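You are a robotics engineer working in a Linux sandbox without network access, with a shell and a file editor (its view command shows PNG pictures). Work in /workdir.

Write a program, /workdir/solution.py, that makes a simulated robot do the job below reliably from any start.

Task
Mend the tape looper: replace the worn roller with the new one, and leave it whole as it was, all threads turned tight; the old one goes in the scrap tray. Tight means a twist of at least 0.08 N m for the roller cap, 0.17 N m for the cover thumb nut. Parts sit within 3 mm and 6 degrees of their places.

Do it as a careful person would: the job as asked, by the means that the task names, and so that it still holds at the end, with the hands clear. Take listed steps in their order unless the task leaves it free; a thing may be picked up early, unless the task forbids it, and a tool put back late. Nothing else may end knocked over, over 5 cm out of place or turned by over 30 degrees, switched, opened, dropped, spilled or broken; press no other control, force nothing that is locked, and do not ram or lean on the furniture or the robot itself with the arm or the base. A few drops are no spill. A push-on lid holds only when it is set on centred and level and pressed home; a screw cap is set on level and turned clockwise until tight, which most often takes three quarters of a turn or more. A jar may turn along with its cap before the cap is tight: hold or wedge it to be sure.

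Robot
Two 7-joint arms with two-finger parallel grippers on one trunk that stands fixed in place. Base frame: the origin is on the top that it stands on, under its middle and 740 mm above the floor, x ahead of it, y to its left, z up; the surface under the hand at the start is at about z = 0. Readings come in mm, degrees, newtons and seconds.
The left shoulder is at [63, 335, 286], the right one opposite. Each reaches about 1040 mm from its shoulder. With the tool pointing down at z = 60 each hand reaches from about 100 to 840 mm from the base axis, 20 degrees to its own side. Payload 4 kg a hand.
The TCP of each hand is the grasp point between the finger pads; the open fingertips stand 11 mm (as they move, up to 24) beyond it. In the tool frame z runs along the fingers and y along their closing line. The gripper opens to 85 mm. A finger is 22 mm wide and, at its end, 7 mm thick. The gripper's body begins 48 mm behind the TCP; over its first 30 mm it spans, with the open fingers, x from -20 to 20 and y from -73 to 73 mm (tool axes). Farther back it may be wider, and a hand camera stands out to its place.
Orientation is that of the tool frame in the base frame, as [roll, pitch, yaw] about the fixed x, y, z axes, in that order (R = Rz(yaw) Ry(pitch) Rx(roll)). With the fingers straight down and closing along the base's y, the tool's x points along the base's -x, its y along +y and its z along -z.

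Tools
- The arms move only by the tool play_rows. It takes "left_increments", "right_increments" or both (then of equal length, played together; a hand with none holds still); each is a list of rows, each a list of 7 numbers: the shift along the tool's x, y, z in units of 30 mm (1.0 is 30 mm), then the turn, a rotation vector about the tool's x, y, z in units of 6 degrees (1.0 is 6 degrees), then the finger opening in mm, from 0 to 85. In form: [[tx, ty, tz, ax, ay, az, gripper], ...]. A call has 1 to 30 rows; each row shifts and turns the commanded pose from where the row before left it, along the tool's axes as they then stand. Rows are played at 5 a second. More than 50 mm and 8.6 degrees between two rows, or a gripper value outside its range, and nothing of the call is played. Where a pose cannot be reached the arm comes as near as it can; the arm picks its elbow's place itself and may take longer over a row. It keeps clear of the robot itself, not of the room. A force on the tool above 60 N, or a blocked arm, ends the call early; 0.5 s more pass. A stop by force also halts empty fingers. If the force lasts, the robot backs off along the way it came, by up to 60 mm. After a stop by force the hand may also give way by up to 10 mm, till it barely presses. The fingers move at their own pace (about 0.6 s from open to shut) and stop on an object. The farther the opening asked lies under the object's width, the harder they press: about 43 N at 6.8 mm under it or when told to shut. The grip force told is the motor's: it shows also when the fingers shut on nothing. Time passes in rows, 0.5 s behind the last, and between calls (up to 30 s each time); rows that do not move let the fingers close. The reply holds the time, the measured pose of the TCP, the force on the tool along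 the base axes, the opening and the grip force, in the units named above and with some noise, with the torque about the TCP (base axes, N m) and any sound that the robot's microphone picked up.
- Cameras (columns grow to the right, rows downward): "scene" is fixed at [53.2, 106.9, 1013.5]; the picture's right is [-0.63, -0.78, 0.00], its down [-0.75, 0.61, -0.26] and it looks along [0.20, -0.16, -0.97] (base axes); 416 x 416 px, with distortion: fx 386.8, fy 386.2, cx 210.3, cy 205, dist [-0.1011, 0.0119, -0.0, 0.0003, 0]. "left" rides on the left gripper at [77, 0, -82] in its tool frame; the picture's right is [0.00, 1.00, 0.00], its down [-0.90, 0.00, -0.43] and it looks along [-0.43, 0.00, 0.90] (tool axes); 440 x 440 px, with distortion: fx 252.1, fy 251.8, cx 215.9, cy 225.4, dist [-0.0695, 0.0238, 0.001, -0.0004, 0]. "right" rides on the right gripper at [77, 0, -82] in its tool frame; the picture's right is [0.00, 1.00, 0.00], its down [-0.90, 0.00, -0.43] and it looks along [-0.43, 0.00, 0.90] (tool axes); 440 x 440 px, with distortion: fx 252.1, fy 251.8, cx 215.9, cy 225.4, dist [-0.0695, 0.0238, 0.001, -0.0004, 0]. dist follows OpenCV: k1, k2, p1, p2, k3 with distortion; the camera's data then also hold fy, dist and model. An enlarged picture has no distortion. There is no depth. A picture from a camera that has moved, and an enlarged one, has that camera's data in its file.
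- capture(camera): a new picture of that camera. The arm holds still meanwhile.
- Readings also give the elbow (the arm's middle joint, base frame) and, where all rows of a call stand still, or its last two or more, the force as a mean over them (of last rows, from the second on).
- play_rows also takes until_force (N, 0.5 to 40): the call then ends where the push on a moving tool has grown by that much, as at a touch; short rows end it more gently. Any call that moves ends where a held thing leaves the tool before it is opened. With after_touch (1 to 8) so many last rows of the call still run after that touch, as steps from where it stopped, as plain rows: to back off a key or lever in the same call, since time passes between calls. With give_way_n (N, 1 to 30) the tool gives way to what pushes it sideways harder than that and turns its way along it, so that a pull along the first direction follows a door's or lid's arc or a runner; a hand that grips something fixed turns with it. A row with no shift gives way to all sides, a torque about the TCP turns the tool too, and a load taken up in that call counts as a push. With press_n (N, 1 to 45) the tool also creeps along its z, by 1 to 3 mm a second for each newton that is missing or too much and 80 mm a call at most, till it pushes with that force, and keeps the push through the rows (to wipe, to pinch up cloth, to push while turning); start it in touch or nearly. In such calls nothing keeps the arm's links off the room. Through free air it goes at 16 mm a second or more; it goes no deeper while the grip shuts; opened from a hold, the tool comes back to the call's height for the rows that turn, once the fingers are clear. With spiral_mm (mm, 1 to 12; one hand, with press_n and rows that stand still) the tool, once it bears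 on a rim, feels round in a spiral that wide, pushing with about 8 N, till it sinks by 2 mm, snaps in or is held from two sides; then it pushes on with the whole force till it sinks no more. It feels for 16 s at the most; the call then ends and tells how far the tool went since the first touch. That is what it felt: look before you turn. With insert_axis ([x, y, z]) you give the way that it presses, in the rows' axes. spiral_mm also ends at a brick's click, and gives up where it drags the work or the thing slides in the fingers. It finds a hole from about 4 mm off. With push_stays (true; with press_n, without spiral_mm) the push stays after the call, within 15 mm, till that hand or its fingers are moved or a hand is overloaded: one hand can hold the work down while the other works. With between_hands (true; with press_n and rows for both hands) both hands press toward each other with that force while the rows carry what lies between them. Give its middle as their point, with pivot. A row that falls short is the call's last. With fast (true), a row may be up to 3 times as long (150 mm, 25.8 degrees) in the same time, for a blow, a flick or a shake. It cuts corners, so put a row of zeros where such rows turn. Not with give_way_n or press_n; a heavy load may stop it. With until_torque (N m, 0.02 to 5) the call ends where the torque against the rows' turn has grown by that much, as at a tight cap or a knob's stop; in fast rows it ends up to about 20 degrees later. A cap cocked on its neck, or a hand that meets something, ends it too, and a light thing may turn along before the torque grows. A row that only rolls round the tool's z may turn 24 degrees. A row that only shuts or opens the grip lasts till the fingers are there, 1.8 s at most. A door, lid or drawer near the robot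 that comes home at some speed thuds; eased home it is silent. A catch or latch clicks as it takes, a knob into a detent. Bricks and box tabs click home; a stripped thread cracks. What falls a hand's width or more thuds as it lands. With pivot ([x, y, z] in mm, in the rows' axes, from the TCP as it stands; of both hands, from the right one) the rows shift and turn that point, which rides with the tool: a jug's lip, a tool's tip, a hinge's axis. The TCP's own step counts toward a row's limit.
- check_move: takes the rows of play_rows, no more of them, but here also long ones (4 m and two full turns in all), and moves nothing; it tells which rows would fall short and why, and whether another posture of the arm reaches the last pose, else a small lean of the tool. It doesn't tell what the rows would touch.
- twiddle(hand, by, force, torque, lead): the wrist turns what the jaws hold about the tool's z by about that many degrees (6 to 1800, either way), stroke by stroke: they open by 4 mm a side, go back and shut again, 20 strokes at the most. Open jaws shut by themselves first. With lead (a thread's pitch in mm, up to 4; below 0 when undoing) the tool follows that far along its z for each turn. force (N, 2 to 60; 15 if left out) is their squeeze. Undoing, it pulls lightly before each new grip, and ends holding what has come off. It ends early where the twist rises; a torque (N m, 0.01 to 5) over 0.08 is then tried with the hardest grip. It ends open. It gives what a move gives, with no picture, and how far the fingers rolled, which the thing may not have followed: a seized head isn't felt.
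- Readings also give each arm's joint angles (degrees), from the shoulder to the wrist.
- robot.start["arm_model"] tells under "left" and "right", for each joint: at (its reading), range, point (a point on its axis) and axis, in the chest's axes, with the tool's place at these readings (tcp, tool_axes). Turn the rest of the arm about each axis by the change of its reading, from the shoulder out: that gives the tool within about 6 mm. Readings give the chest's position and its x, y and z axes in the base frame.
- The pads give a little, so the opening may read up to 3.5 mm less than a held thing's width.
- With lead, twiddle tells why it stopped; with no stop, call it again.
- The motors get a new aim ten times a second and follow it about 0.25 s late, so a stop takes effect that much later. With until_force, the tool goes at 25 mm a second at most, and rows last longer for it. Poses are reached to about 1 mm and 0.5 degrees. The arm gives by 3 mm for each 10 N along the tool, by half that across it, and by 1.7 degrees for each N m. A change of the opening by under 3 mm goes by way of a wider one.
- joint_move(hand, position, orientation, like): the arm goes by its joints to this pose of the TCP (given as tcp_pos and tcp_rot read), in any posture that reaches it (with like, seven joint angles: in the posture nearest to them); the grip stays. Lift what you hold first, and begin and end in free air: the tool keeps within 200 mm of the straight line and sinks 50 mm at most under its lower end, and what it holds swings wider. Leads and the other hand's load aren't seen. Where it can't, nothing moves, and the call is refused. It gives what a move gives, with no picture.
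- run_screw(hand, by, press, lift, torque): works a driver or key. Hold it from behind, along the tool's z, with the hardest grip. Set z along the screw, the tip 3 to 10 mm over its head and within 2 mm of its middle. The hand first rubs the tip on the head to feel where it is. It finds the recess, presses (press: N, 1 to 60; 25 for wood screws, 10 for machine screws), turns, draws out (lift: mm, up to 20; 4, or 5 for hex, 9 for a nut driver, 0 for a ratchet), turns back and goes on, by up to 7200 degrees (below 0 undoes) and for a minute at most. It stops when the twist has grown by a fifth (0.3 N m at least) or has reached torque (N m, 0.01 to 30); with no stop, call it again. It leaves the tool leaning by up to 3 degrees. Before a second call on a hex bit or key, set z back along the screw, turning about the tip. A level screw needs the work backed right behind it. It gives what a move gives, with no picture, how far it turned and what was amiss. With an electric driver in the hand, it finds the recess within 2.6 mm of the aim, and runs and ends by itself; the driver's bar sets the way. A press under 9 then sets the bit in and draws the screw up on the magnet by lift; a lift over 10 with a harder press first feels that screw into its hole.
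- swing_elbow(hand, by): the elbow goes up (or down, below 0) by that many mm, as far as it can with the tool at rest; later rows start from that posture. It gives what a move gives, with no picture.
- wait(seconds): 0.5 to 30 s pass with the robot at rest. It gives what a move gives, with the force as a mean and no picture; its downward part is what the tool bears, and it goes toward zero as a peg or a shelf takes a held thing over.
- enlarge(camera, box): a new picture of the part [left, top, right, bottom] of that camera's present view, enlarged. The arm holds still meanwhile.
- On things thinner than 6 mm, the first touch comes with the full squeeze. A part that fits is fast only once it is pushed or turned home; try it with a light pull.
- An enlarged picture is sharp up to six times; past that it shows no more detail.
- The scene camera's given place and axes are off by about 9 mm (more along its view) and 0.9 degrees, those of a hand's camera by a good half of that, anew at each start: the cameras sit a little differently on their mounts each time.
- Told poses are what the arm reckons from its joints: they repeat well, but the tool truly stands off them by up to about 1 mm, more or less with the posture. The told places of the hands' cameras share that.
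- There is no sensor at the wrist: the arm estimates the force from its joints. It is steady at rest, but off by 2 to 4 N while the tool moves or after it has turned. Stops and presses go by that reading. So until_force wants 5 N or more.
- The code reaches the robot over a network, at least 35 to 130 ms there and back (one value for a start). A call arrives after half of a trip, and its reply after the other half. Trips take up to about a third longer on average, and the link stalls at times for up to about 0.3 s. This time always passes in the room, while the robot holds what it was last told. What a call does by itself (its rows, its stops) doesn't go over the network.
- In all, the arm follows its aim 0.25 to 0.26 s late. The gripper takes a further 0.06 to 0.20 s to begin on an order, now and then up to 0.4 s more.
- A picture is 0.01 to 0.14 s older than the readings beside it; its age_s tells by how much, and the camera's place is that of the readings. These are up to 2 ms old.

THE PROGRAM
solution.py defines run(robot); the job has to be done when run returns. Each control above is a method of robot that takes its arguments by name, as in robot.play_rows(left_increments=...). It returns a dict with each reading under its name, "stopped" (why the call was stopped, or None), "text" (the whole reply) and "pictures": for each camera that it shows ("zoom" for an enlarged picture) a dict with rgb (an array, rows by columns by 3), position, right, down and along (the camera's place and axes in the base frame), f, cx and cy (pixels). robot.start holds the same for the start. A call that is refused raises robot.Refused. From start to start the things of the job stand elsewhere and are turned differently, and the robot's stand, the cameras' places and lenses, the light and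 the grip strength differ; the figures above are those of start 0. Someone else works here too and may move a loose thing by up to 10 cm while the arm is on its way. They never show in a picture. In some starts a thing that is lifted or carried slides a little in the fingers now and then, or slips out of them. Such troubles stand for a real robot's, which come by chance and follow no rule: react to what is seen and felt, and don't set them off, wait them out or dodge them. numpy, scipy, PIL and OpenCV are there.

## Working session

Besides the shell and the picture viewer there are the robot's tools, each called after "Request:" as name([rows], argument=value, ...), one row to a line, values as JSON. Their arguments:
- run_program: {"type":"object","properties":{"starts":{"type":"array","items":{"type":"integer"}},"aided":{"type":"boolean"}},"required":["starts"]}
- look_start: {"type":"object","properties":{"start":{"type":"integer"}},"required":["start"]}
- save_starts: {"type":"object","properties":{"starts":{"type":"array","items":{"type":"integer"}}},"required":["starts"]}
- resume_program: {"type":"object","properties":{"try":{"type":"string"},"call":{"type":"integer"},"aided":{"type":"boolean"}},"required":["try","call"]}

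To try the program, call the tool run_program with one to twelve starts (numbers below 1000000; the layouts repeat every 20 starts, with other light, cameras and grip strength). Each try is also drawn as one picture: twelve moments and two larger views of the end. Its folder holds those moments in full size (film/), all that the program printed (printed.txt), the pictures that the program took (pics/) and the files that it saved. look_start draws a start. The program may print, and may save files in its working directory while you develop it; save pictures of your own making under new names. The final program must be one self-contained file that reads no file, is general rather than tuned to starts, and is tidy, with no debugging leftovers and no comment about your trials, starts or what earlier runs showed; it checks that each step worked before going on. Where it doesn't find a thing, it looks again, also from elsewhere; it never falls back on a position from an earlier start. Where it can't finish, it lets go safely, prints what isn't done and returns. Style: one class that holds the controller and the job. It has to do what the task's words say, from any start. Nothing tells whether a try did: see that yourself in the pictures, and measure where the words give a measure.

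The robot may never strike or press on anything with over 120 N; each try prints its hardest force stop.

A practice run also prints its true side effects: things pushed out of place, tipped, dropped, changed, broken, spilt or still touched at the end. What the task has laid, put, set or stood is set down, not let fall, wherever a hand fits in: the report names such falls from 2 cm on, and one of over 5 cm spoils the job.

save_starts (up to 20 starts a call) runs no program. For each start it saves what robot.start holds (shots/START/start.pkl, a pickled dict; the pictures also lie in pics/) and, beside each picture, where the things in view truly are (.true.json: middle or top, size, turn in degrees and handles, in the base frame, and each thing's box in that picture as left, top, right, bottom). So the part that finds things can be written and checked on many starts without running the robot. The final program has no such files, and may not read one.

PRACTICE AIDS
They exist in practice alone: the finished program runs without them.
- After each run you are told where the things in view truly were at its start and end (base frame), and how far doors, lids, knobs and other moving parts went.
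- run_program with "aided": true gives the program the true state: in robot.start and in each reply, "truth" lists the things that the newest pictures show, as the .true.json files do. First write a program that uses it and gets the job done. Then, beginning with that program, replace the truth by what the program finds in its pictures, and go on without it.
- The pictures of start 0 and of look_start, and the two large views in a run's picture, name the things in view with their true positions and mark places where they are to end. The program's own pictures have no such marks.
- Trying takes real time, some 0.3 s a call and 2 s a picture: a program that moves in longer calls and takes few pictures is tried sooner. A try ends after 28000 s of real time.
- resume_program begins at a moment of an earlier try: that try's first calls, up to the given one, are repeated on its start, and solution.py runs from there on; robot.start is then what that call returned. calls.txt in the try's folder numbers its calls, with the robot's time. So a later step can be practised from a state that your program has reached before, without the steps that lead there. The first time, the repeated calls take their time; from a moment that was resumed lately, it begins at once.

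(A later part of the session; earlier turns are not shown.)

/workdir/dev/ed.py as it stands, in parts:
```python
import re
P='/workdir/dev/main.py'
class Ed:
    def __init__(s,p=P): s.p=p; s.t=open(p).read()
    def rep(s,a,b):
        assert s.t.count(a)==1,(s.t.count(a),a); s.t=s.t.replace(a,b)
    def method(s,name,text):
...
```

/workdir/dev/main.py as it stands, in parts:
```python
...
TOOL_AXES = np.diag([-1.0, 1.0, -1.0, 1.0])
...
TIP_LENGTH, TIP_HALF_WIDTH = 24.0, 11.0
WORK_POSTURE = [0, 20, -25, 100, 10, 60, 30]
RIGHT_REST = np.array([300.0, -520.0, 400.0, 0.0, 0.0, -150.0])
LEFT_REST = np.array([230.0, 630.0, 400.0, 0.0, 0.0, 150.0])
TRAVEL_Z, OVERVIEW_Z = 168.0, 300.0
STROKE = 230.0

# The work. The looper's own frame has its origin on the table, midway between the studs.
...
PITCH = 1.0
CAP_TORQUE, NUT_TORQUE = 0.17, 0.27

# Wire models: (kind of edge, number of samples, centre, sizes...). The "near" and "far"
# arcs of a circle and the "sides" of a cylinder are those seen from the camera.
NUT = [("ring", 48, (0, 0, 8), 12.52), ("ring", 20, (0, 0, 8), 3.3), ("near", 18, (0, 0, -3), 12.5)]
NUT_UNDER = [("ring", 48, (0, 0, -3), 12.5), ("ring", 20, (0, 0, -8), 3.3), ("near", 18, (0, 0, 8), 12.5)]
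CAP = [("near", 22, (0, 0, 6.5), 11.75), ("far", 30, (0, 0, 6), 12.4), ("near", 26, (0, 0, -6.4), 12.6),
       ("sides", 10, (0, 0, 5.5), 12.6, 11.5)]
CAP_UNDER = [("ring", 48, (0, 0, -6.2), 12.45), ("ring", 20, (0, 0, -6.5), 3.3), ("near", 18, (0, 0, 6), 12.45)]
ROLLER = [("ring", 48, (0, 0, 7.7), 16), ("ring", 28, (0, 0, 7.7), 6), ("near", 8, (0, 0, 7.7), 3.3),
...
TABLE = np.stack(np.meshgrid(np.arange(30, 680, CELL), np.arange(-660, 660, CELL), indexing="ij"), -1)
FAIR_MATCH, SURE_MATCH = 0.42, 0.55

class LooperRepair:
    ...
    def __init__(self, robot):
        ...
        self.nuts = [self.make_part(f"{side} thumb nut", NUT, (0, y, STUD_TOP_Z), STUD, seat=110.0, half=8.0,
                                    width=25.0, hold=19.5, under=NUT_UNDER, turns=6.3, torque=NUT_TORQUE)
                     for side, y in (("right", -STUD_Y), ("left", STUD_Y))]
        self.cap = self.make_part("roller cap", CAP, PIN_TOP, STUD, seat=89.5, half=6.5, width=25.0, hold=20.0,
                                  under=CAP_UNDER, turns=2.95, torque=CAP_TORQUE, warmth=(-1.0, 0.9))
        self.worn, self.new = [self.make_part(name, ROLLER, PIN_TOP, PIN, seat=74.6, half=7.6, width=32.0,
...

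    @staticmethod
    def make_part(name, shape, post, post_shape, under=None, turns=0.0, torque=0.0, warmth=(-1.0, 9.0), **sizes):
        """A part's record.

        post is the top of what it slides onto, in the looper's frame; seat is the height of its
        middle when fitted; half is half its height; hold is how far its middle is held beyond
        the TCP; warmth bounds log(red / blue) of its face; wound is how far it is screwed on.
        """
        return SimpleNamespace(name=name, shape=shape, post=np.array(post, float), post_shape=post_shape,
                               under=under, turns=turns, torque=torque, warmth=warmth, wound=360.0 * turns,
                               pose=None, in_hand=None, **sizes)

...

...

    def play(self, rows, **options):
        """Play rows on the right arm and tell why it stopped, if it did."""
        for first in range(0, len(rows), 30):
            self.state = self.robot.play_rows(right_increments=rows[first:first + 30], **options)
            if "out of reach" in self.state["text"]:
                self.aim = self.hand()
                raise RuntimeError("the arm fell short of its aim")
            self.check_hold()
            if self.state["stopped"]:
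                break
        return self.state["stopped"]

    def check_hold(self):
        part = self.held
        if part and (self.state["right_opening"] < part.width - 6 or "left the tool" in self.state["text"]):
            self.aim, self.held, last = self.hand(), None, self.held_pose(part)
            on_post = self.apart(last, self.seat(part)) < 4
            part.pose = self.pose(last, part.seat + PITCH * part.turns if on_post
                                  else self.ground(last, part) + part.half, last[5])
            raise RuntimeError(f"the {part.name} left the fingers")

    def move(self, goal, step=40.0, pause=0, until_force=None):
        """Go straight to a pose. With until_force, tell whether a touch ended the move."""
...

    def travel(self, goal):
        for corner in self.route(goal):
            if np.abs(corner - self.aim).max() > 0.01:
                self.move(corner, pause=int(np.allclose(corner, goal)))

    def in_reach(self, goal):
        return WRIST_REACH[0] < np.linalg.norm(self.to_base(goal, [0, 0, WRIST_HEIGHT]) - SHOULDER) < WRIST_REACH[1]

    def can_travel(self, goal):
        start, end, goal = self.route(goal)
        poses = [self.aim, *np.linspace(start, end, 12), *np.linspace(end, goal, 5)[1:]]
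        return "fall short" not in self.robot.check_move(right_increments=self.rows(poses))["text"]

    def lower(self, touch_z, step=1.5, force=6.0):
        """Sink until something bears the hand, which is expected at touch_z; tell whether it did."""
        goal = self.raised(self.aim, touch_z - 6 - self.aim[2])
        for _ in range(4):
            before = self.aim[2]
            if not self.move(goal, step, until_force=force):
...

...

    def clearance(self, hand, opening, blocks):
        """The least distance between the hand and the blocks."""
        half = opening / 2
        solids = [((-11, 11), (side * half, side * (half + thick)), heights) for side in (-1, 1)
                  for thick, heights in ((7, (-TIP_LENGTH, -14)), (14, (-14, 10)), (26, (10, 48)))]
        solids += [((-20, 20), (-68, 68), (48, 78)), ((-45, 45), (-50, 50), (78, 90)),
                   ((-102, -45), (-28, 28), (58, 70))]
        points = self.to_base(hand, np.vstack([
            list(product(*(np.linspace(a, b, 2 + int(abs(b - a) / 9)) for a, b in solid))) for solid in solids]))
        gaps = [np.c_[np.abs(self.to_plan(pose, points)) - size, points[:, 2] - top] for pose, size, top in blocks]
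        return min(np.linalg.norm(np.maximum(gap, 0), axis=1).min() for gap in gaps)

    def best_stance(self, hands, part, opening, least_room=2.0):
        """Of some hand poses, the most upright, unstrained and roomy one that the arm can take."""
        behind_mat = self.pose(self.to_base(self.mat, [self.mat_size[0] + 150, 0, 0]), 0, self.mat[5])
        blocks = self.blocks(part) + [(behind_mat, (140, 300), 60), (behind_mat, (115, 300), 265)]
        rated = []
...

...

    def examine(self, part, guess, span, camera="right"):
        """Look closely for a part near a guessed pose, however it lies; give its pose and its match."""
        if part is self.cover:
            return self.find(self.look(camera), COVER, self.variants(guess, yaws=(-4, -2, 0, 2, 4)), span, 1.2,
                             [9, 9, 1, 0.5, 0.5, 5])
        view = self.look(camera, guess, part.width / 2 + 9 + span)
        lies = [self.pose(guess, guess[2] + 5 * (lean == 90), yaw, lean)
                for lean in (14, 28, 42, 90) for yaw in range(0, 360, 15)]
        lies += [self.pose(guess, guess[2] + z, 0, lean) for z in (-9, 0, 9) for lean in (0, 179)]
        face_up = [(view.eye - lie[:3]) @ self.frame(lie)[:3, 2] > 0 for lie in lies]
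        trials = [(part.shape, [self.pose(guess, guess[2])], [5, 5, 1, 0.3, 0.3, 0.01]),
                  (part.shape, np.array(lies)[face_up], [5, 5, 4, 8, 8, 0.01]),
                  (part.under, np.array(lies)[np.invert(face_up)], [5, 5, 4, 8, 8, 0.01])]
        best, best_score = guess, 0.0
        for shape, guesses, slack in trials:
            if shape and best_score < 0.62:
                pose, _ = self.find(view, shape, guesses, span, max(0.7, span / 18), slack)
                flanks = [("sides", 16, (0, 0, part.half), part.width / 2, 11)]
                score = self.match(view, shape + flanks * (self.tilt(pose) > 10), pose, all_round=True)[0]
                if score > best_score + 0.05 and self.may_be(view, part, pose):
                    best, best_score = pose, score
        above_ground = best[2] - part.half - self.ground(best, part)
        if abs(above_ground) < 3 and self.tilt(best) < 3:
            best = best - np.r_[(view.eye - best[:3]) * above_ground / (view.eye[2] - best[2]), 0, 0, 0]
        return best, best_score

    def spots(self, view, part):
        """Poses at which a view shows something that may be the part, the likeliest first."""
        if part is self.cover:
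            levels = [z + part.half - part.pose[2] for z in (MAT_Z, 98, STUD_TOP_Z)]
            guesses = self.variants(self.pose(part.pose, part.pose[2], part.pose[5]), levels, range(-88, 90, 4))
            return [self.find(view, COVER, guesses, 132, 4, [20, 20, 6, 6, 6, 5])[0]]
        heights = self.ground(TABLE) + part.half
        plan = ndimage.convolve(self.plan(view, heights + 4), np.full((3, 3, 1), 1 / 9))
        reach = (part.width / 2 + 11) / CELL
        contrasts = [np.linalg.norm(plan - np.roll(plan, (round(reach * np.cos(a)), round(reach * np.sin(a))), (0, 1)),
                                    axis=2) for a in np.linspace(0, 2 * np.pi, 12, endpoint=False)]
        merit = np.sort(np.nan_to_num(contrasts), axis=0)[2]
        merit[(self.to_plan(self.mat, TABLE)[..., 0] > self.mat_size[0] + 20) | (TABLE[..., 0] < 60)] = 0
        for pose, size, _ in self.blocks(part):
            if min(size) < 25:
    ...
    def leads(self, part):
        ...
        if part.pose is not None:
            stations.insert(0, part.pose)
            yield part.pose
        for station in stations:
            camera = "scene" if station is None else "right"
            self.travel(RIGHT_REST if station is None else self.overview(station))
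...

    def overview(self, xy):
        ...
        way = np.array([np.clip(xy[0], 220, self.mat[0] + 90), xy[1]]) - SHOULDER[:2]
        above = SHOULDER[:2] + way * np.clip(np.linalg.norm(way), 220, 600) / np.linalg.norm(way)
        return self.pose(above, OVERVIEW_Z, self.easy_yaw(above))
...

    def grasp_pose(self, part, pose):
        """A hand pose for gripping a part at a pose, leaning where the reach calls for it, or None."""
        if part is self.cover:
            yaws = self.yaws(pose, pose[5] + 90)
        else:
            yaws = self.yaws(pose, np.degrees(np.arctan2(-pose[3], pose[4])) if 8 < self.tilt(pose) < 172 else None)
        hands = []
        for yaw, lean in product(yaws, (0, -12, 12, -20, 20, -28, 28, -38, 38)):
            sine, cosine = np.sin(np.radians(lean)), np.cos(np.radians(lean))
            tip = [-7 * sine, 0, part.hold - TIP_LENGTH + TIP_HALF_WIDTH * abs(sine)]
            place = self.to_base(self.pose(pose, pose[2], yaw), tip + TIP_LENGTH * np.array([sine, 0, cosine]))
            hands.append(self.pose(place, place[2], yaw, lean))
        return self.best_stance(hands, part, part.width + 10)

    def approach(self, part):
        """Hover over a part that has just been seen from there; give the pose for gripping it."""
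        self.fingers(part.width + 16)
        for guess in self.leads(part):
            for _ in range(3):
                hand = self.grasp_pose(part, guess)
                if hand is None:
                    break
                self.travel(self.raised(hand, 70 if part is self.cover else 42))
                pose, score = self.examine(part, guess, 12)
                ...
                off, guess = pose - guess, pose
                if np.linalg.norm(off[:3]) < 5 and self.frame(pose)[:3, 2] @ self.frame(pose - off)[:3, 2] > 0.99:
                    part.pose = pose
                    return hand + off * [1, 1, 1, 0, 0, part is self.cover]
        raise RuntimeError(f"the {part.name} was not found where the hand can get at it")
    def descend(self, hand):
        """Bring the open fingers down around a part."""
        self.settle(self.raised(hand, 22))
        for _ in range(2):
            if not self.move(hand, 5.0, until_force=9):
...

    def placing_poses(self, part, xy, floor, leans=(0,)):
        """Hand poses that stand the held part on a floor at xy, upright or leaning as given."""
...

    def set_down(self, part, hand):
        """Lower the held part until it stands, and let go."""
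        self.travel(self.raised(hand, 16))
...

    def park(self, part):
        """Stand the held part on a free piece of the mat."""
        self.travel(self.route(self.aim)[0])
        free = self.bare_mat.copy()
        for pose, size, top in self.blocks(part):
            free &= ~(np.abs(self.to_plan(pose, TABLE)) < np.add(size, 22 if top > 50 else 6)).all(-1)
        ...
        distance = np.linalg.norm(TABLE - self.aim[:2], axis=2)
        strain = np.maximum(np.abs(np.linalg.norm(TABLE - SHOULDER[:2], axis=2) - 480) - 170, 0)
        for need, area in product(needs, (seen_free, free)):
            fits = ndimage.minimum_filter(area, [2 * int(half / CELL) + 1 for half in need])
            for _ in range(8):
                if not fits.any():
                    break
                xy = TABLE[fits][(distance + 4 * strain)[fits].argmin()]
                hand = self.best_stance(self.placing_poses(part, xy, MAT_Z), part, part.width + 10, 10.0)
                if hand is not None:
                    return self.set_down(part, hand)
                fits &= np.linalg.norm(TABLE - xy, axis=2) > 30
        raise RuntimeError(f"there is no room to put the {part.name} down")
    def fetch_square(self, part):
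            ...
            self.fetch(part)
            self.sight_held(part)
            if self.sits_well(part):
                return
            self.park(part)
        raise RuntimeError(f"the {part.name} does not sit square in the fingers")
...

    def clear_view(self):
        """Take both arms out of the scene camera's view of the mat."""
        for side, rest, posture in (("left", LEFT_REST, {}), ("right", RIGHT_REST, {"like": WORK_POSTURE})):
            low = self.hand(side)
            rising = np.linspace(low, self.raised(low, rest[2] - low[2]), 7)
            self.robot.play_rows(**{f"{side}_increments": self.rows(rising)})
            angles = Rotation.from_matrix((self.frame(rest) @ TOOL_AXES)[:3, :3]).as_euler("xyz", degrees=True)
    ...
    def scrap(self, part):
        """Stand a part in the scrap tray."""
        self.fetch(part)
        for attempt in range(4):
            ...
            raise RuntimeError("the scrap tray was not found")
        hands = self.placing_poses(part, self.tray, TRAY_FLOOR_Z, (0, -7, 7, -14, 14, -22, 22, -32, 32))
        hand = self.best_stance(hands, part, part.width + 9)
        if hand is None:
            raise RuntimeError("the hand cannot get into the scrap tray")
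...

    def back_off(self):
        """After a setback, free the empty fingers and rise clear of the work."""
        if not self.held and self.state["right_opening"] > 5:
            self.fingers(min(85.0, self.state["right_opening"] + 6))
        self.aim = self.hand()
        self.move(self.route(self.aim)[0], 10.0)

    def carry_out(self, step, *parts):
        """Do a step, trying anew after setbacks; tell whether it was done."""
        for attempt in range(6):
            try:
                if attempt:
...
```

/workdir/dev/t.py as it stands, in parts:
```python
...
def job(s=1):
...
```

View /tmp/m.png

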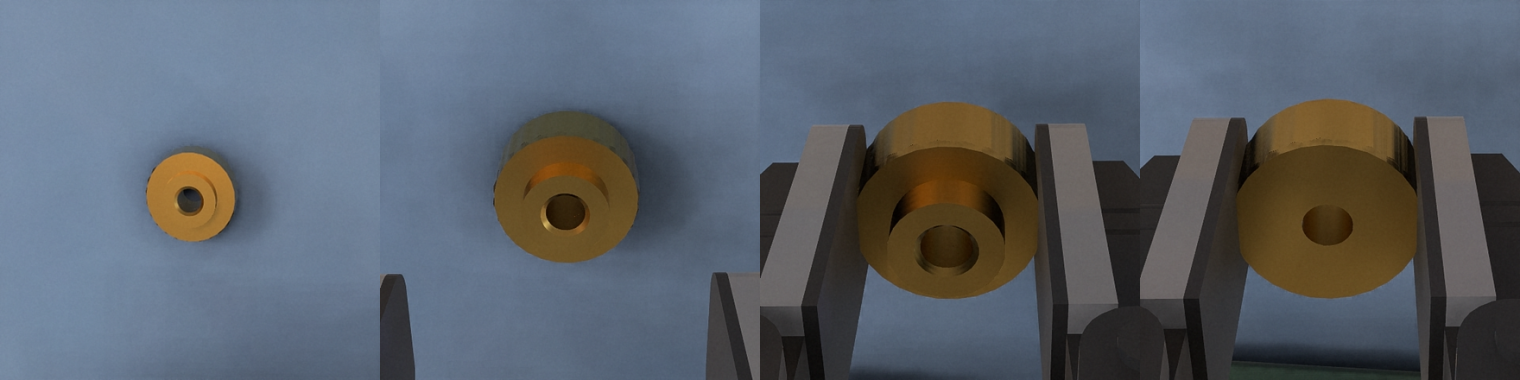

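```bash
cd /workdir && cp dev/main.py dev/main_v2.py && python3 - <<'E'
import sys; sys.path.insert(0,'dev')
from ed import Ed
e=Ed()
e.rep('''WORK_POSTURE = [0, 20, -25, 100, 10, 60, 30]
RIGHT_REST = np.array([300.0, -520.0, 400.0, 0.0, 0.0, -150.0])
LEFT_REST = np.array([230.0, 630.0, 400.0, 0.0, 0.0, 150.0])
TRAVEL_Z, OVERVIEW_Z = 168.0, 300.0
STROKE = 230.0
''','''WORK_POSTURE = [-30, 15, 0, 85, 0, 85, 40]
RIGHT_REST = np.array([400.0, -560.0, 390.0, 0.0, 0.0, -150.0])
LEFT_REST = np.array([230.0, 630.0, 400.0, 0.0, 0.0, 150.0])
TRAVEL_Z, OVERVIEW_Z = 168.0, 300.0
STROKE = 230.0
SWING = (56.0, -34.0)
''')
e.rep("CAP_TORQUE, NUT_TORQUE = 0.17, 0.27","CAP_TORQUE, NUT_TORQUE = 0.22, 0.32")
e.rep('''# arcs of a circle and the "sides" of a cylinder are those seen from the camera.
''','''# arcs of a circle and the "sides" of a cylinder are those seen from the camera. The first
# edge of an upturned part is the one that tells it from an upright one.
''')
e.rep('''NUT_UNDER = [("ring", 48, (0, 0, -3), 12.5), ("ring", 20, (0, 0, -8), 3.3), ("near", 18, (0, 0, 8), 12.5)]''',
'''NUT_UPTURNED = [("ring", 24, (0, 0, 8), 7), ("ring", 20, (0, 0, 7.3), 3.3), ("ring", 48, (0, 0, 3), 12.5),
                ("near", 18, (0, 0, -8), 12.5)]''')
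e.rep('''CAP_UNDER = [("ring", 48, (0, 0, -6.2), 12.45), ("ring", 20, (0, 0, -6.5), 3.3), ("near", 18, (0, 0, 6), 12.45)]''',
'''CAP_UPTURNED = [("ring", 20, (0, 0, 6), 3.3), ("ring", 48, (0, 0, 6.4), 12.5), ("near", 18, (0, 0, -6), 12.45)]''')
e.rep("under=NUT_UNDER","upturned=NUT_UPTURNED"); e.rep("under=CAP_UNDER","upturned=CAP_UPTURNED")
e.rep("post_shape, under=None, turns=0.0, torque=0.0, warmth=(-1.0, 9.0), **sizes):","post_shape, upturned=None, turns=0.0, torque=0.0, warmth=(-1.0, 9.0), **sizes):")
e.rep('''                               under=under, turns=turns, torque=torque, warmth=warmth, wound=360.0 * turns,
                               pose=None, in_hand=None, **sizes)''','''                               upturned=upturned, turns=turns, torque=torque, warmth=warmth, wound=360.0 * turns,
                               pose=None, in_hand=None, dropped=False, **sizes)''')
e.rep('''    @staticmethod
    def tilt(pose):
        return float(np.hypot(pose[3], pose[4]))
''','''    @staticmethod
    def tilt(pose):
        return float(np.hypot(pose[3], pose[4]))

    def compose(self, pose, local, near_yaw=0.0):
        return self.pose_of(self.frame(pose) @ self.frame(local), near_yaw)
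''')
e.method('play','''
    def play(self, rows, **options):
        """Play rows on the right arm and tell why it stopped, if it did."""
        for first in range(0, len(rows), 30):
            self.state = self.robot.play_rows(right_increments=rows[first:first + 30], **options)
            self.check_hold()
            if "out of reach" in self.state["text"]:
                self.aim = self.hand()
                raise RuntimeError("the arm fell short of its aim")
            if self.state["stopped"]:
                break
        return self.state["stopped"]
''')
e.method('check_hold','''
    def check_hold(self):
        part = self.held
        if part and (self.state["right_opening"] < part.width - 6 or "left the tool" in self.state["text"]):
            self.aim, self.held, last = self.hand(), None, self.held_pose(part)
            on_post = self.apart(last, self.seat(part)) < 4
            height = part.seat + PITCH * part.turns if on_post else self.ground(last, part) + part.half
            part.pose, part.dropped = self.pose(last, height, last[5]), True
            raise RuntimeError(f"the {part.name} left the fingers")
''')
e.method('travel','''
    def travel(self, goal):
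        for corner in self.route(goal):
            if np.abs(corner - self.aim).max() > 0.01:
                self.move(corner, 25.0 if self.held else 40.0, pause=int(np.allclose(corner, goal)))

    def retreat(self, side="right"):
        """Raise a hand and take its arm, by the joints, to its resting place and usual posture."""
        low, rest = self.hand(side), RIGHT_REST if side == "right" else LEFT_REST
        rising = np.linspace(low, self.raised(low, rest[2] - low[2]), 10)
        self.state = self.robot.play_rows(**{f"{side}_increments": self.rows(rising)})
        angles = Rotation.from_matrix((self.frame(rest) @ TOOL_AXES)[:3, :3]).as_euler("xyz", degrees=True)
        self.state = self.robot.joint_move(hand=side, position=rest[:3].tolist(), orientation=angles.tolist(),
                                           **({"like": WORK_POSTURE} if side == "right" else {}))
        self.aim = self.hand()
''')
e.method('can_travel','''
    def can_travel(self, goal, *onward):
        start, end, goal = self.route(goal)
        poses = [self.aim, *np.linspace(start, end, 12), *np.linspace(end, goal, 5)[1:], *onward]
        return "fall short" not in self.robot.check_move(right_increments=self.rows(poses))["text"]
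''')
e.method('clearance','''
    def clearance(self, hand, opening, blocks):
        """The least distance between the hand and the blocks; none if it is down on the mat or table."""
        half = opening / 2
        solids = [((-11, 11), (side * half, side * (half + thick)), heights) for side in (-1, 1)
                  for thick, heights in ((7, (-TIP_LENGTH, -14)), (14, (-14, 10)), (26, (10, 48)))]
        solids += [((-20, 20), (-68, 68), (48, 78)), ((-45, 45), (-50, 50), (78, 90)),
                   ((-102, -45), (-28, 28), (58, 70))]
        points = [list(product(*(np.linspace(a, b, 2 + int(abs(b - a) / 9)) for a, b in solid))) for solid in solids]
        wrist = list(product((-55, 0, 55), (-55, -20, 20, 55), range(120, 400, 20)))
        points = self.to_base(hand, np.vstack([*points, wrist]))
        if (points[:, 2] < 0.5 + MAT_Z * (np.abs(self.to_plan(self.mat, points)) < self.mat_size).all(1)).any():
            return 0.0
        gaps = [np.c_[np.abs(self.to_plan(pose, points)) - size, points[:, 2] - top] for pose, size, top in blocks]
        return min(np.linalg.norm(np.maximum(gap, 0), axis=1).min() for gap in gaps)
''')
e.method('best_stance','''
    def best_stance(self, offers, part, least_room=2.0):
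        """Choose the hand pose with the least strain and the most room that the arm can take, if any.

        Each offer is a cost, a hand pose and any poses that the hand must pass through from there.
        """
        behind_mat = self.pose(self.to_base(self.mat, [self.mat_size[0] + 150, 0, 0]), 0, self.mat[5])
        blocks = self.blocks(part) + [(behind_mat, (140, 300), 60), (behind_mat, (115, 300), 265)]
        rated = []
        for cost, *hands in sorted(offers, key=lambda offer: offer[0]):
            twist = abs(hands[0][5] - self.easy_yaw(hands[0]))
            if len(rated) < 60 and twist <= 125 and all(map(self.in_reach, hands)):
                room = min(self.clearance(hand, part.width + 10, blocks) for hand in hands)
                if room >= least_room:
                    rated.append((cost + twist / 30 - 2 * min(room, 14), hands))
        rated.sort(key=lambda entry: entry[0])
        return next((hands[0] for _, hands in rated[:6] + rated[6::5] if self.can_travel(*hands)), None)
''')
e.method('yaws','')
e.method('examine','''
    def examine(self, part, guess, span, camera="right"):
        """Look closely for a part near a guessed pose, however it lies; give its pose and its match."""
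        if part is self.cover:
            return self.make_out_cover(self.look(camera), guess, span)
        view = self.look(camera, guess, part.width / 2 + 9 + span)
        pose, score = self.make_out(view, part, [self.pose(guess, guess[2])], span, [5, 5, 1, 0.3, 0.3, 0.01])
        if score < GOOD_MATCH:
            lies = self.variants(self.pose(guess, guess[2]), (-9, 0, 9))
            lies += [self.pose(guess, guess[2] + lean / 20, yaw, lean)
                     for lean in (14, 28, 42, 90) for yaw in range(0, 360, 15)]
            facing = [lie for lie in lies if (view.eye - lie[:3]) @ self.frame(lie)[:3, 2] > 0]
            tilted, tilted_score = self.make_out(view, part, facing, span, [5, 5, 4, 8, 8, 0.01])
            if tilted_score > score + 0.05:
                pose, score = tilted, tilted_score
        sine, cosine = np.sin(np.radians(self.tilt(pose))), np.cos(np.radians(self.tilt(pose)))
        rim = pose[:2] + part.width / 2 * np.array([(1, 0), (-1, 0), (0, 1), (0, -1)]) * (sine > 0.05)
        afloat = pose[2] - part.half * abs(cosine) - part.width / 2 * sine - self.ground(rim, part).min()
        if -6 < afloat < 3:
            pose = pose - np.r_[(view.eye - pose[:3]) * afloat / (view.eye[2] - pose[2]), 0, 0, 0]
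        return pose, score

    def make_out(self, view, part, guesses, span, slack):
        """Fit a round part that shows either its top or its underside."""
        best, best_score = guesses[0], 0.0
        for shape in filter(None, (part.shape, part.upturned)):
            pose, _ = self.find(view, shape, guesses, span, max(0.7, span / 18), slack)
            flanks = [("sides", 16, (0, 0, 5.5), part.width / 2, 11)] * (self.tilt(pose) > 10)
            score = self.match(view, shape + flanks, pose, all_round=True)[0]
            if not self.may_be(view, part, pose):
                continue
            if shape is part.shape:
                best, best_score = pose, score
            elif score > best_score + (-0.15 if self.match(view, shape[:1], pose)[0] > FAIR_MATCH else 0.15):
                best, best_score = self.compose(pose, self.pose((0, 0), 0, 0, 179.9)), score
        return best, best_score

    def make_out_cover(self, view, guess, span):
        """Fit the cover as guessed or, failing that, at any height and slope along the line of sight."""
        best = self.find(view, COVER, self.variants(guess, yaws=(-4, -2, 0, 2, 4)), span, 1.2, [9, 9, 1, 0.5, 0.5, 5])
        if best[1] < GOOD_MATCH:
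            places = [view.eye + (guess[:3] - view.eye) * (view.eye[2] - z) / (view.eye[2] - guess[2])
                      for z in range(11, 120, 15)]
            lies = [self.compose(self.pose(place, place[2], guess[5] + yaw), [0, 0, 0, pitch, roll, 0])
                    for place, yaw, pitch, roll in product(places, range(-12, 13, 4), range(-36, 37, 12), (-30, 0, 30))]
            best = max(best, self.find(view, COVER, lies, 21, 3.5, [20, 20, 20, 15, 15, 8]), key=lambda fit: fit[1])
        return best
''')
e.rep("FAIR_MATCH, SURE_MATCH = 0.42, 0.55","FAIR_MATCH, SURE_MATCH, GOOD_MATCH = 0.42, 0.55, 0.62")
e.rep('''            stations.insert(0, part.pose)
            yield part.pose
''','''            stations.insert(0, part.pose)
            if not part.dropped:
                yield part.pose
''')
e.rep("np.clip(np.linalg.norm(way), 220, 600)","np.clip(np.linalg.norm(way), 350, 600)")
e.method('grasp_pose','''
    def grasp_pose(self, part, pose):
        """A hand pose for gripping a part at a pose, leaning where reach or room call for it, or None."""
        slope, depth = self.wrap(self.tilt(pose), 90.0), TIP_LENGTH - part.hold
        lie = self.pose(pose, pose[2], np.degrees(np.arctan2(-pose[3], pose[4])), slope * (abs(slope) > 5))
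        spins = range(0, 360, 15)
        if part is self.cover:
            lie, spins = pose if self.tilt(pose) > 3 else self.pose(pose, pose[2], pose[5]), (90, 270)
        elif 45 <= self.tilt(pose) < 135:
            spins, depth = (0, 180), depth + 3
        offers = []
        for spin, lean, shift in product(spins, (0, -12, 12, -20, 20, -28, 28, -38, 38, 50), (0, -4, 4)):
            turn = np.radians(lean)
            tip = (shift - 7 * np.sin(2 * turn), TIP_HALF_WIDTH * abs(np.sin(turn)) - depth)
            hand = self.hand_at(lie + [0, 0, 0, 0, 0, spin], tip, lean)
            offers.append((abs(lean) + 5 * abs(shift) + 60 * abs(self.frame(hand)[2, 1]), hand))
        return self.best_stance(offers, part)

    def hand_at(self, pose, tip, lean):
        """The hand pose that leans in a pose's frame, with the fingertips at the x and z given as tip."""
        x, z = tip + TIP_LENGTH * np.array([np.sin(np.radians(lean)), np.cos(np.radians(lean))])
        return self.compose(pose, self.pose((x, 0), z, 0, lean), self.easy_yaw(pose))
''')
e.rep('''            for _ in range(3):
                hand = self.grasp_pose(part, guess)''','''            for _ in range(4):
                hand = self.grasp_pose(part, guess)''')
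e.rep('''[:3, 2] > 0.99:
                    part.pose = pose
''','''[:3, 2] > 0.996:
                    part.pose, part.dropped = pose, False
''')
e.rep('''        self.settle(self.raised(hand, 22))
''','''        closing = self.frame(hand)[:3, 1]
        self.settle(hand + 22 * np.r_[[0, 0, 1] - closing[2] * closing, 0, 0, 0])
''')
e.method('placing_poses','''
    def quarters(self, part):
        """How many quarter turns on the mat a held part needs before the hand can stand it upright."""
        return int((self.slant(part) + SWING[0]) // 90) % (4 if part.upturned else 2)

    def placings(self, part, xy, floor, leans=(0,)):
        """Offers of hand poses that put the held part on a floor at xy, flat or leaning as given."""
        yaws = self.easy_yaw(xy) + np.arange(-120, 121, 15)
        if part is self.cover:
            yaws = [self.aim[5] + self.wrap(self.mat[5] + 90 - self.aim[5], 180.0) + turn for turn in (0, -180, 180)]
        quarters, level = self.quarters(part), SWING[0] - (self.slant(part) + SWING[0]) % 90
        offers = []
        for yaw, lean in product(yaws, leans):
            hand = self.pose((0, 0), 0, yaw, lean + level * (abs(level) > 3))
            middle = self.pose(xy, floor + (part.half, part.width / 2)[quarters % 2], yaw)
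            middle[2] += part.width / 2 * abs(np.sin(np.radians(lean)))
            hand[:3] = middle[:3] - self.to_base(hand, part.in_hand[:3, 3])
            swing = [self.hand_at(middle, (0, 8), angle) for angle in np.linspace(*SWING, 6) if quarters]
            offers.append((abs(lean) + abs(yaw - self.aim[5]) * (part is self.cover), hand, *swing))
        return offers

    def set_down(self, part, hand):
        """Lower the held part until it rests, let go, and right it if it does not stand upright."""
        self.travel(self.raised(hand, 16))
        self.lower(hand[2], 2.0)
        if self.aim[2] > hand[2] + 9:
            self.bare_mat &= np.linalg.norm(TABLE - hand[:2], axis=2) > 20
            raise RuntimeError(f"something is in the way of the {part.name}")
        pose, quarters = self.held_pose(part), self.quarters(part)
        part.pose = self.pose(pose, self.ground(pose, part) + part.half, pose[5])
        self.release(part, 9.0)
        for to_go in range(quarters, 0, -1):
            self.quarter_turn(part, on_side=to_go % 2)
        self.move(self.raised(self.aim, 42), 15.0, pause=1)

    def quarter_turn(self, part, on_side):
        """Tip the part that rests between the open fingers from a face onto its side, or from its side onto a face."""
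        now, then = (part.width / 2, part.half) if on_side else (part.half, part.width / 2)
        middle, turn = self.pose(part.pose, MAT_Z + now, self.aim[5]), np.radians(SWING[0])
        tip = TIP_HALF_WIDTH * np.array([np.cos(turn), np.sin(turn)]) + 2 - [then, now]
        hand = self.hand_at(middle, tip, SWING[0])
        self.move(self.raised(self.aim, 6))
        self.move(self.raised(hand, 6))
        self.settle(hand, 3.0)
        self.grip(part)
        self.move(self.raised(hand, 20), 5.0)
        middle[2] = MAT_Z + then
        hand = self.hand_at(self.compose(middle, self.pose((0, 0), 0, 0, -90)), tip, SWING[0])
        self.settle(self.raised(hand, 14))
        self.lower(hand[2], 2.0)
        self.release(part, 9.0)
''')
e.t=e.t[:e.t.index('    def set_down(self, part, hand):\n        """Lower the held part until it stands')]+e.t[e.t.index('    def park(self, part):'):]
e.rep('''        free = self.bare_mat.copy()
''','''        stretch = np.linalg.norm(TABLE - SHOULDER[:2], axis=2)
        free = self.bare_mat.copy()
''')
e.rep('''        strain = np.maximum(np.abs(np.linalg.norm(TABLE - SHOULDER[:2], axis=2) - 480) - 170, 0)
''','''        strain = np.maximum(np.abs(stretch - 480) - 170, 0)
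        handy = (stretch > 285) & (stretch < 675) & (np.linalg.norm(TABLE - SHOULDER[:2] * [1, -1], axis=2) > 230)
''')
e.rep("fits = ndimage.minimum_filter(area,","fits = handy & ndimage.minimum_filter(area,")
e.rep("self.best_stance(self.placing_poses(part, xy, MAT_Z), part, part.width + 10, 10.0)","self.best_stance(self.placings(part, xy, MAT_Z), part, 10.0)")
e.rep("            for _ in range(8):\n                if not fits.any():","            for count in range(10):\n                if not fits.any():")
e.rep("fits &= np.linalg.norm(TABLE - xy, axis=2) > 30","fits &= np.linalg.norm(TABLE - xy, axis=2) > 30 + 5 * count")
e.rep('''            self.sight_held(part)
            if self.sits_well(part):
                return
            self.park(part)''','''            if abs(self.slant(part)) < 25:
                self.sight_held(part)
                if self.sits_well(part):
                    return
            self.park(part)''')
e.rep('''        hands = self.placing_poses(part, self.tray, TRAY_FLOOR_Z, (0, -7, 7, -14, 14, -22, 22, -32, 32))
        hand = self.best_stance(hands, part, part.width + 9)
''','''        hand = self.best_stance(self.placings(part, self.tray, TRAY_FLOOR_Z, (0, -7, 7, -14, 14, -22, 22, -32, 32)), part)
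''')
e.rep('''        """Stand a part in the scrap tray."""
        self.fetch(part)''','''        """Stand a part in the scrap tray."""
        self.fetch_square(part)''')
e.method('clear_view','''
    def clear_view(self):
        """Take both arms out of the scene camera's view of the mat."""
        self.retreat("left")
        self.retreat("right")
''')
e.method('back_off','''
    def back_off(self):
        """After a setback, free the empty fingers, rise clear of the work and untwist the arm."""
        if not self.held:
            self.fingers(min(85.0, self.state["right_opening"] + 6))
        self.aim = self.hand()
        if np.abs(self.state["right_joint angles"][:5:2]).max() > 135:
            self.retreat()
        self.move(self.route(self.aim)[0], 10.0)
''')
e.rep("for attempt in range(6):\n            try:","for attempt in range(10):\n            try:")
e.save()
E
grep -n "self.yaws\|placing_poses\|\.under" dev/main.py; python3 -m pyflakes dev/main.py 2>&1 | head; awk 'length>120' dev/main.py
```

```text
python3.13: No module named pyflakes
            guesses = [part.pose] if station is part.pose and self.on_post(part) and self.track_looper(DECK, 120) else []
        hand = self.best_stance(self.placings(part, self.tray, TRAY_FLOOR_Z, (0, -7, 7, -14, 14, -22, 22, -32, 32)), part)
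```

```bash
cd /workdir && python3 - <<'E'
import sys; sys.path.insert(0,'dev')
from ed import Ed
e=Ed()
e.rep('''        yaws = self.easy_yaw(xy) + np.arange(-120, 121, 15)
        if part is self.cover:
            yaws = [self.aim[5] + self.wrap(self.mat[5] + 90 - self.aim[5], 180.0) + turn for turn in (0, -180, 180)]
''','''        yaws = [self.mat[5] - 90] if part is self.cover else self.easy_yaw(xy) + np.arange(-120, 121, 15)
''')
e.rep("offers.append((abs(lean) + abs(yaw - self.aim[5]) * (part is self.cover), hand, *swing))","offers.append((abs(lean), hand, *swing))")
e.rep('''            yaw += self.wrap(pose[5] - self.pose_of(part.in_hand)[5] - yaw, 180.0)''','''            yaw = self.wrap(pose[5] - self.pose_of(part.in_hand)[5] + 90, 180.0) - 90''')
e.rep('''            offers.append((abs(lean) + 5 * abs(shift) + 60 * abs(self.frame(hand)[2, 1]), hand))''','''            end_for_end = part is self.cover and spin == 90
            offers.append((abs(lean) + 5 * abs(shift) + 60 * abs(self.frame(hand)[2, 1]) + 80 * end_for_end, hand))''')
e.rep('''            guesses = [part.pose] if station is part.pose and self.on_post(part) and self.track_looper(DECK, 120) else []
''','''            with_looper = station is part.pose and self.on_post(part) and self.track_looper(DECK, 120)
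            guesses = [part.pose] if with_looper else []
''')
e.rep('''        hand = self.best_stance(self.placings(part, self.tray, TRAY_FLOOR_Z, (0, -7, 7, -14, 14, -22, 22, -32, 32)), part)
''','''        leans = (0, -7, 7, -14, 14, -22, 22, -32, 32)
        hand = self.best_stance(self.placings(part, self.tray, TRAY_FLOOR_Z, leans), part)
''')
e.save()
E
cat >> dev/t.py <<'E'
def restore(run,n=None,s=1):
    j=job(s); fs=sorted(glob.glob(f'/workdir/runs/{run}/state*.pkl'),key=lambda f:int(f.split('state')[-1][:-4]))
    f=[f for f in fs if n is None or int(f.split('state')[-1][:-4])<=n][-1]
    st=pickle.load(open(f,'rb'))
    for p,(pose,w) in zip(j.parts,st.pop('parts')): p.pose,p.wound=pose,w
    vars(j).update(st); j.can_travel=lambda *a:True
    return j
E
cat > dev/t_cover.py <<'E'
from t import *
pat=sys.argv[1]; ims=[]
for d in list(recs(pat,shape='COVER',who='spots'))[:int(sys.argv[2])]:
    j=job(); j.cover.pose=d['args'][0][22]
    t=time.process_time(); g=j.spots(d['view'],j.cover)[0]; t1=time.process_time()
    p,s=j.make_out_cover(d['view'],g,15)
    print(d['tag'],g.round(),p.round(1),'%.2f'%s,'cpu %.0f %.0f'%(t1-t,time.process_time()-t1),[(t['centre'],t['tilt']) for t in d['truth'] or [] if t['name']=='roller cover'])
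    ims.append(overlay(j,d['view'],COVER,p,d['tag'],crop=1.5))
mont(ims,4,380)
E
python3 dev/t_cover.py 011_start8 4; python3 - <<'E'
import sys; sys.path.insert(0,'/workdir/dev')
from t import *
j=restore('011_start8',22)
for p in ([170,-157,15,0,-32,0],[300,-300,17,0,0,0],[300,-300,21.5,0,90,0],[300,-300,17,179.9,0,0],[200,-100,17,0,0,0],[130,-300,8,0,0,0]):
    t=time.process_time(); print(j.grasp_pose(j.new,np.array(p,float)),time.process_time()-t)
print(j.grasp_pose(j.cover,np.array([367,-247,53,26,0,4.])))
E
```

```text
11_8#198 [ 353. -242.   10.    3.    7.   10.] [ 365.4 -245.7   49.8   24.1    5.     5.6] 0.81 cpu 6 2 [([367.0, -250.0, 61.0], 26)]
11_8#201 [ 380. -252.   11.    9.   -6.   -1.] [ 371.1 -245.2   41.9   25.2   -2.6    3.3] 0.72 cpu 6 2 [([367.0, -250.0, 61.0], 26)]
11_8#204 [ 357. -241.   16.    1.   10.   10.] [ 366.5 -245.6   53.8   25.8    3.1    4.5] 0.81 cpu 6 2 [([367.0, -250.0, 61.0], 26)]
11_8#207 [ 357. -246.  100.    1.   -5.   -4.] [ 354.3 -273.9   54.     2.5    0.    -4.3] 0.45 cpu 6 2 [([367.0, -250.0, 61.0], 26)]
[ 154.05 -157.     30.21    0.    -60.   -180.  ] 0.2692568059999999
[ 301.52 -298.48   37.76   -8.49    8.49 -135.  ] 0.276252544
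[ 302.14 -300.     39.26    0.     12.   -180.  ] 0.04428345300000003
[ 301.52 -298.48   37.76   -8.49    8.49 -135.  ] 0.2745843480000001
[ 200. -100.   36.   -0.    0.   -0.] 0.9712375500000001
[ 136.91 -296.01   28.68  -19.     32.91 -150.  ] 0.14206029099999995
[ 367.   -259.93   79.51   26.      0.    -86.  ]
```

```bash
cd /workdir && python3 - <<'E'
import sys; sys.path.insert(0,'dev')
from ed import Ed
e=Ed()
e.rep('''            end_for_end = part is self.cover and spin == 90
            offers.append((abs(lean) + 5 * abs(shift) + 60 * abs(self.frame(hand)[2, 1]) + 80 * end_for_end, hand))''','''            dip, end_for_end = abs(self.frame(hand)[2, 1]), part is self.cover and spin == 90
            offers.append((0.6 * abs(lean) + 0.5 * self.tilt(hand) + 5 * abs(shift) + 60 * (dip + end_for_end), hand))''')
e.save()
import pickle
print({s:tuple(pickle.load(open(f'shots/{s}/start.pkl','rb'))['left_tcp_pos'][:2]) for s in range(20)})
E
cat > dev/drop.py <<'E'

# ---------------- development: let parts fall, or lay them wrongly, to exercise the recovery ----------------
class Dropper(Spy):
    def __getattr__(s,name):
        f=Spy.__getattr__(s,name)
        if name!='play_rows': return f
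        def g(**k):
            part=s.job.held; st=[fr.name for fr in traceback.extract_stack()]
            if part and 'right_increments' in k and 'travel' in st and s.drops.count(part.name)<MAXDROP:
                rows=[list(r) for r in k['right_increments']]
                if s.rng.random()<RATE*len(rows):
                    i=int(s.rng.integers(len(rows))); rows=rows[:min(i+4,22)]+[[0]*7 for _ in range(8)]
                    for r in rows[i:i+4]: r[6]=part.width+16
                    s.drops.append(part.name); log(s.n+1,'DROP',part.name); k['right_increments']=rows
            return f(**k)
        return g
class Messy(Dev):
    mess=0
    def quarters(s,part): return s.mess or super().quarters(part)
    def placings(s,part,xy,floor,leans=(0,)):
        m=s.mess; s.mess=2*(m>0); r=super().placings(part,xy,floor,leans); s.mess=m; return r
    def quarter_turn(s,part,on_side): super().quarter_turn(part,(on_side+s.mess)%2)
    def upset(s,part,n):
        s.fetch_square(part); s.mess=n
        try: s.park(part)
        finally: s.mess=0
    def right(s,part): s.fetch_square(part); s.park(part)
def run(robot):
    key=round(robot.start['left_tcp_pos'][0]+robot.start['left_tcp_pos'][1])
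    messy=any(abs(key-m)<1.5 for m in MESSY)
    spy=(Spy if messy else Dropper)(robot); s=spy.job=Messy(spy); spy.drops=[]; spy.rng=np.random.default_rng(key+SEED)
    try:
        if not messy: return s.run()
        s.clear_view(); s.carry_out(s.survey)
        def test(part,ns):
            for n in ns:
                def upset(part): s.upset(part,n)
                s.carry_out(upset,part); s.carry_out(s.right,part)
        test(s.new,(1,)); test(s.nuts[0],(2,1,3))
        for p in (s.nuts[1],s.cover): s.carry_out(s.take_off,p)
        test(s.cap,(1,3,2))
    except SystemExit: pass
    except Exception: log(traceback.format_exc()); raise
E
```

```text
{0: (323.0, 192.8), 1: (465.0, 281.0), 2: (445.8, 113.2), 3: (431.9, 414.4), 4: (358.0, 116.0), 5: (438.7, 138.2), 6: (444.0, 314.4), 7: (366.4, 85.9), 8: (357.3, 117.3), 9: (366.3, 85.3), 10: (406.9, 215.2), 11: (393.6, 237.9), 12: (364.0, 97.0), 13: (442.2, 125.5), 14: (443.9, 120.1), 15: (369.2, 72.1), 16: (441.7, 127.9), 17: (442.9, 123.1), 18: (444.0, 119.6), 19: (365.1, 90.5)}
```

```bash
cd /workdir && (cat dev/main.py dev/wrap.py dev/drop.py; echo "MESSY=(516,746); RATE=0.015; MAXDROP=1; SEED=0") > solution.py && python3 -c "import solution"
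```

```text
(no output)
```

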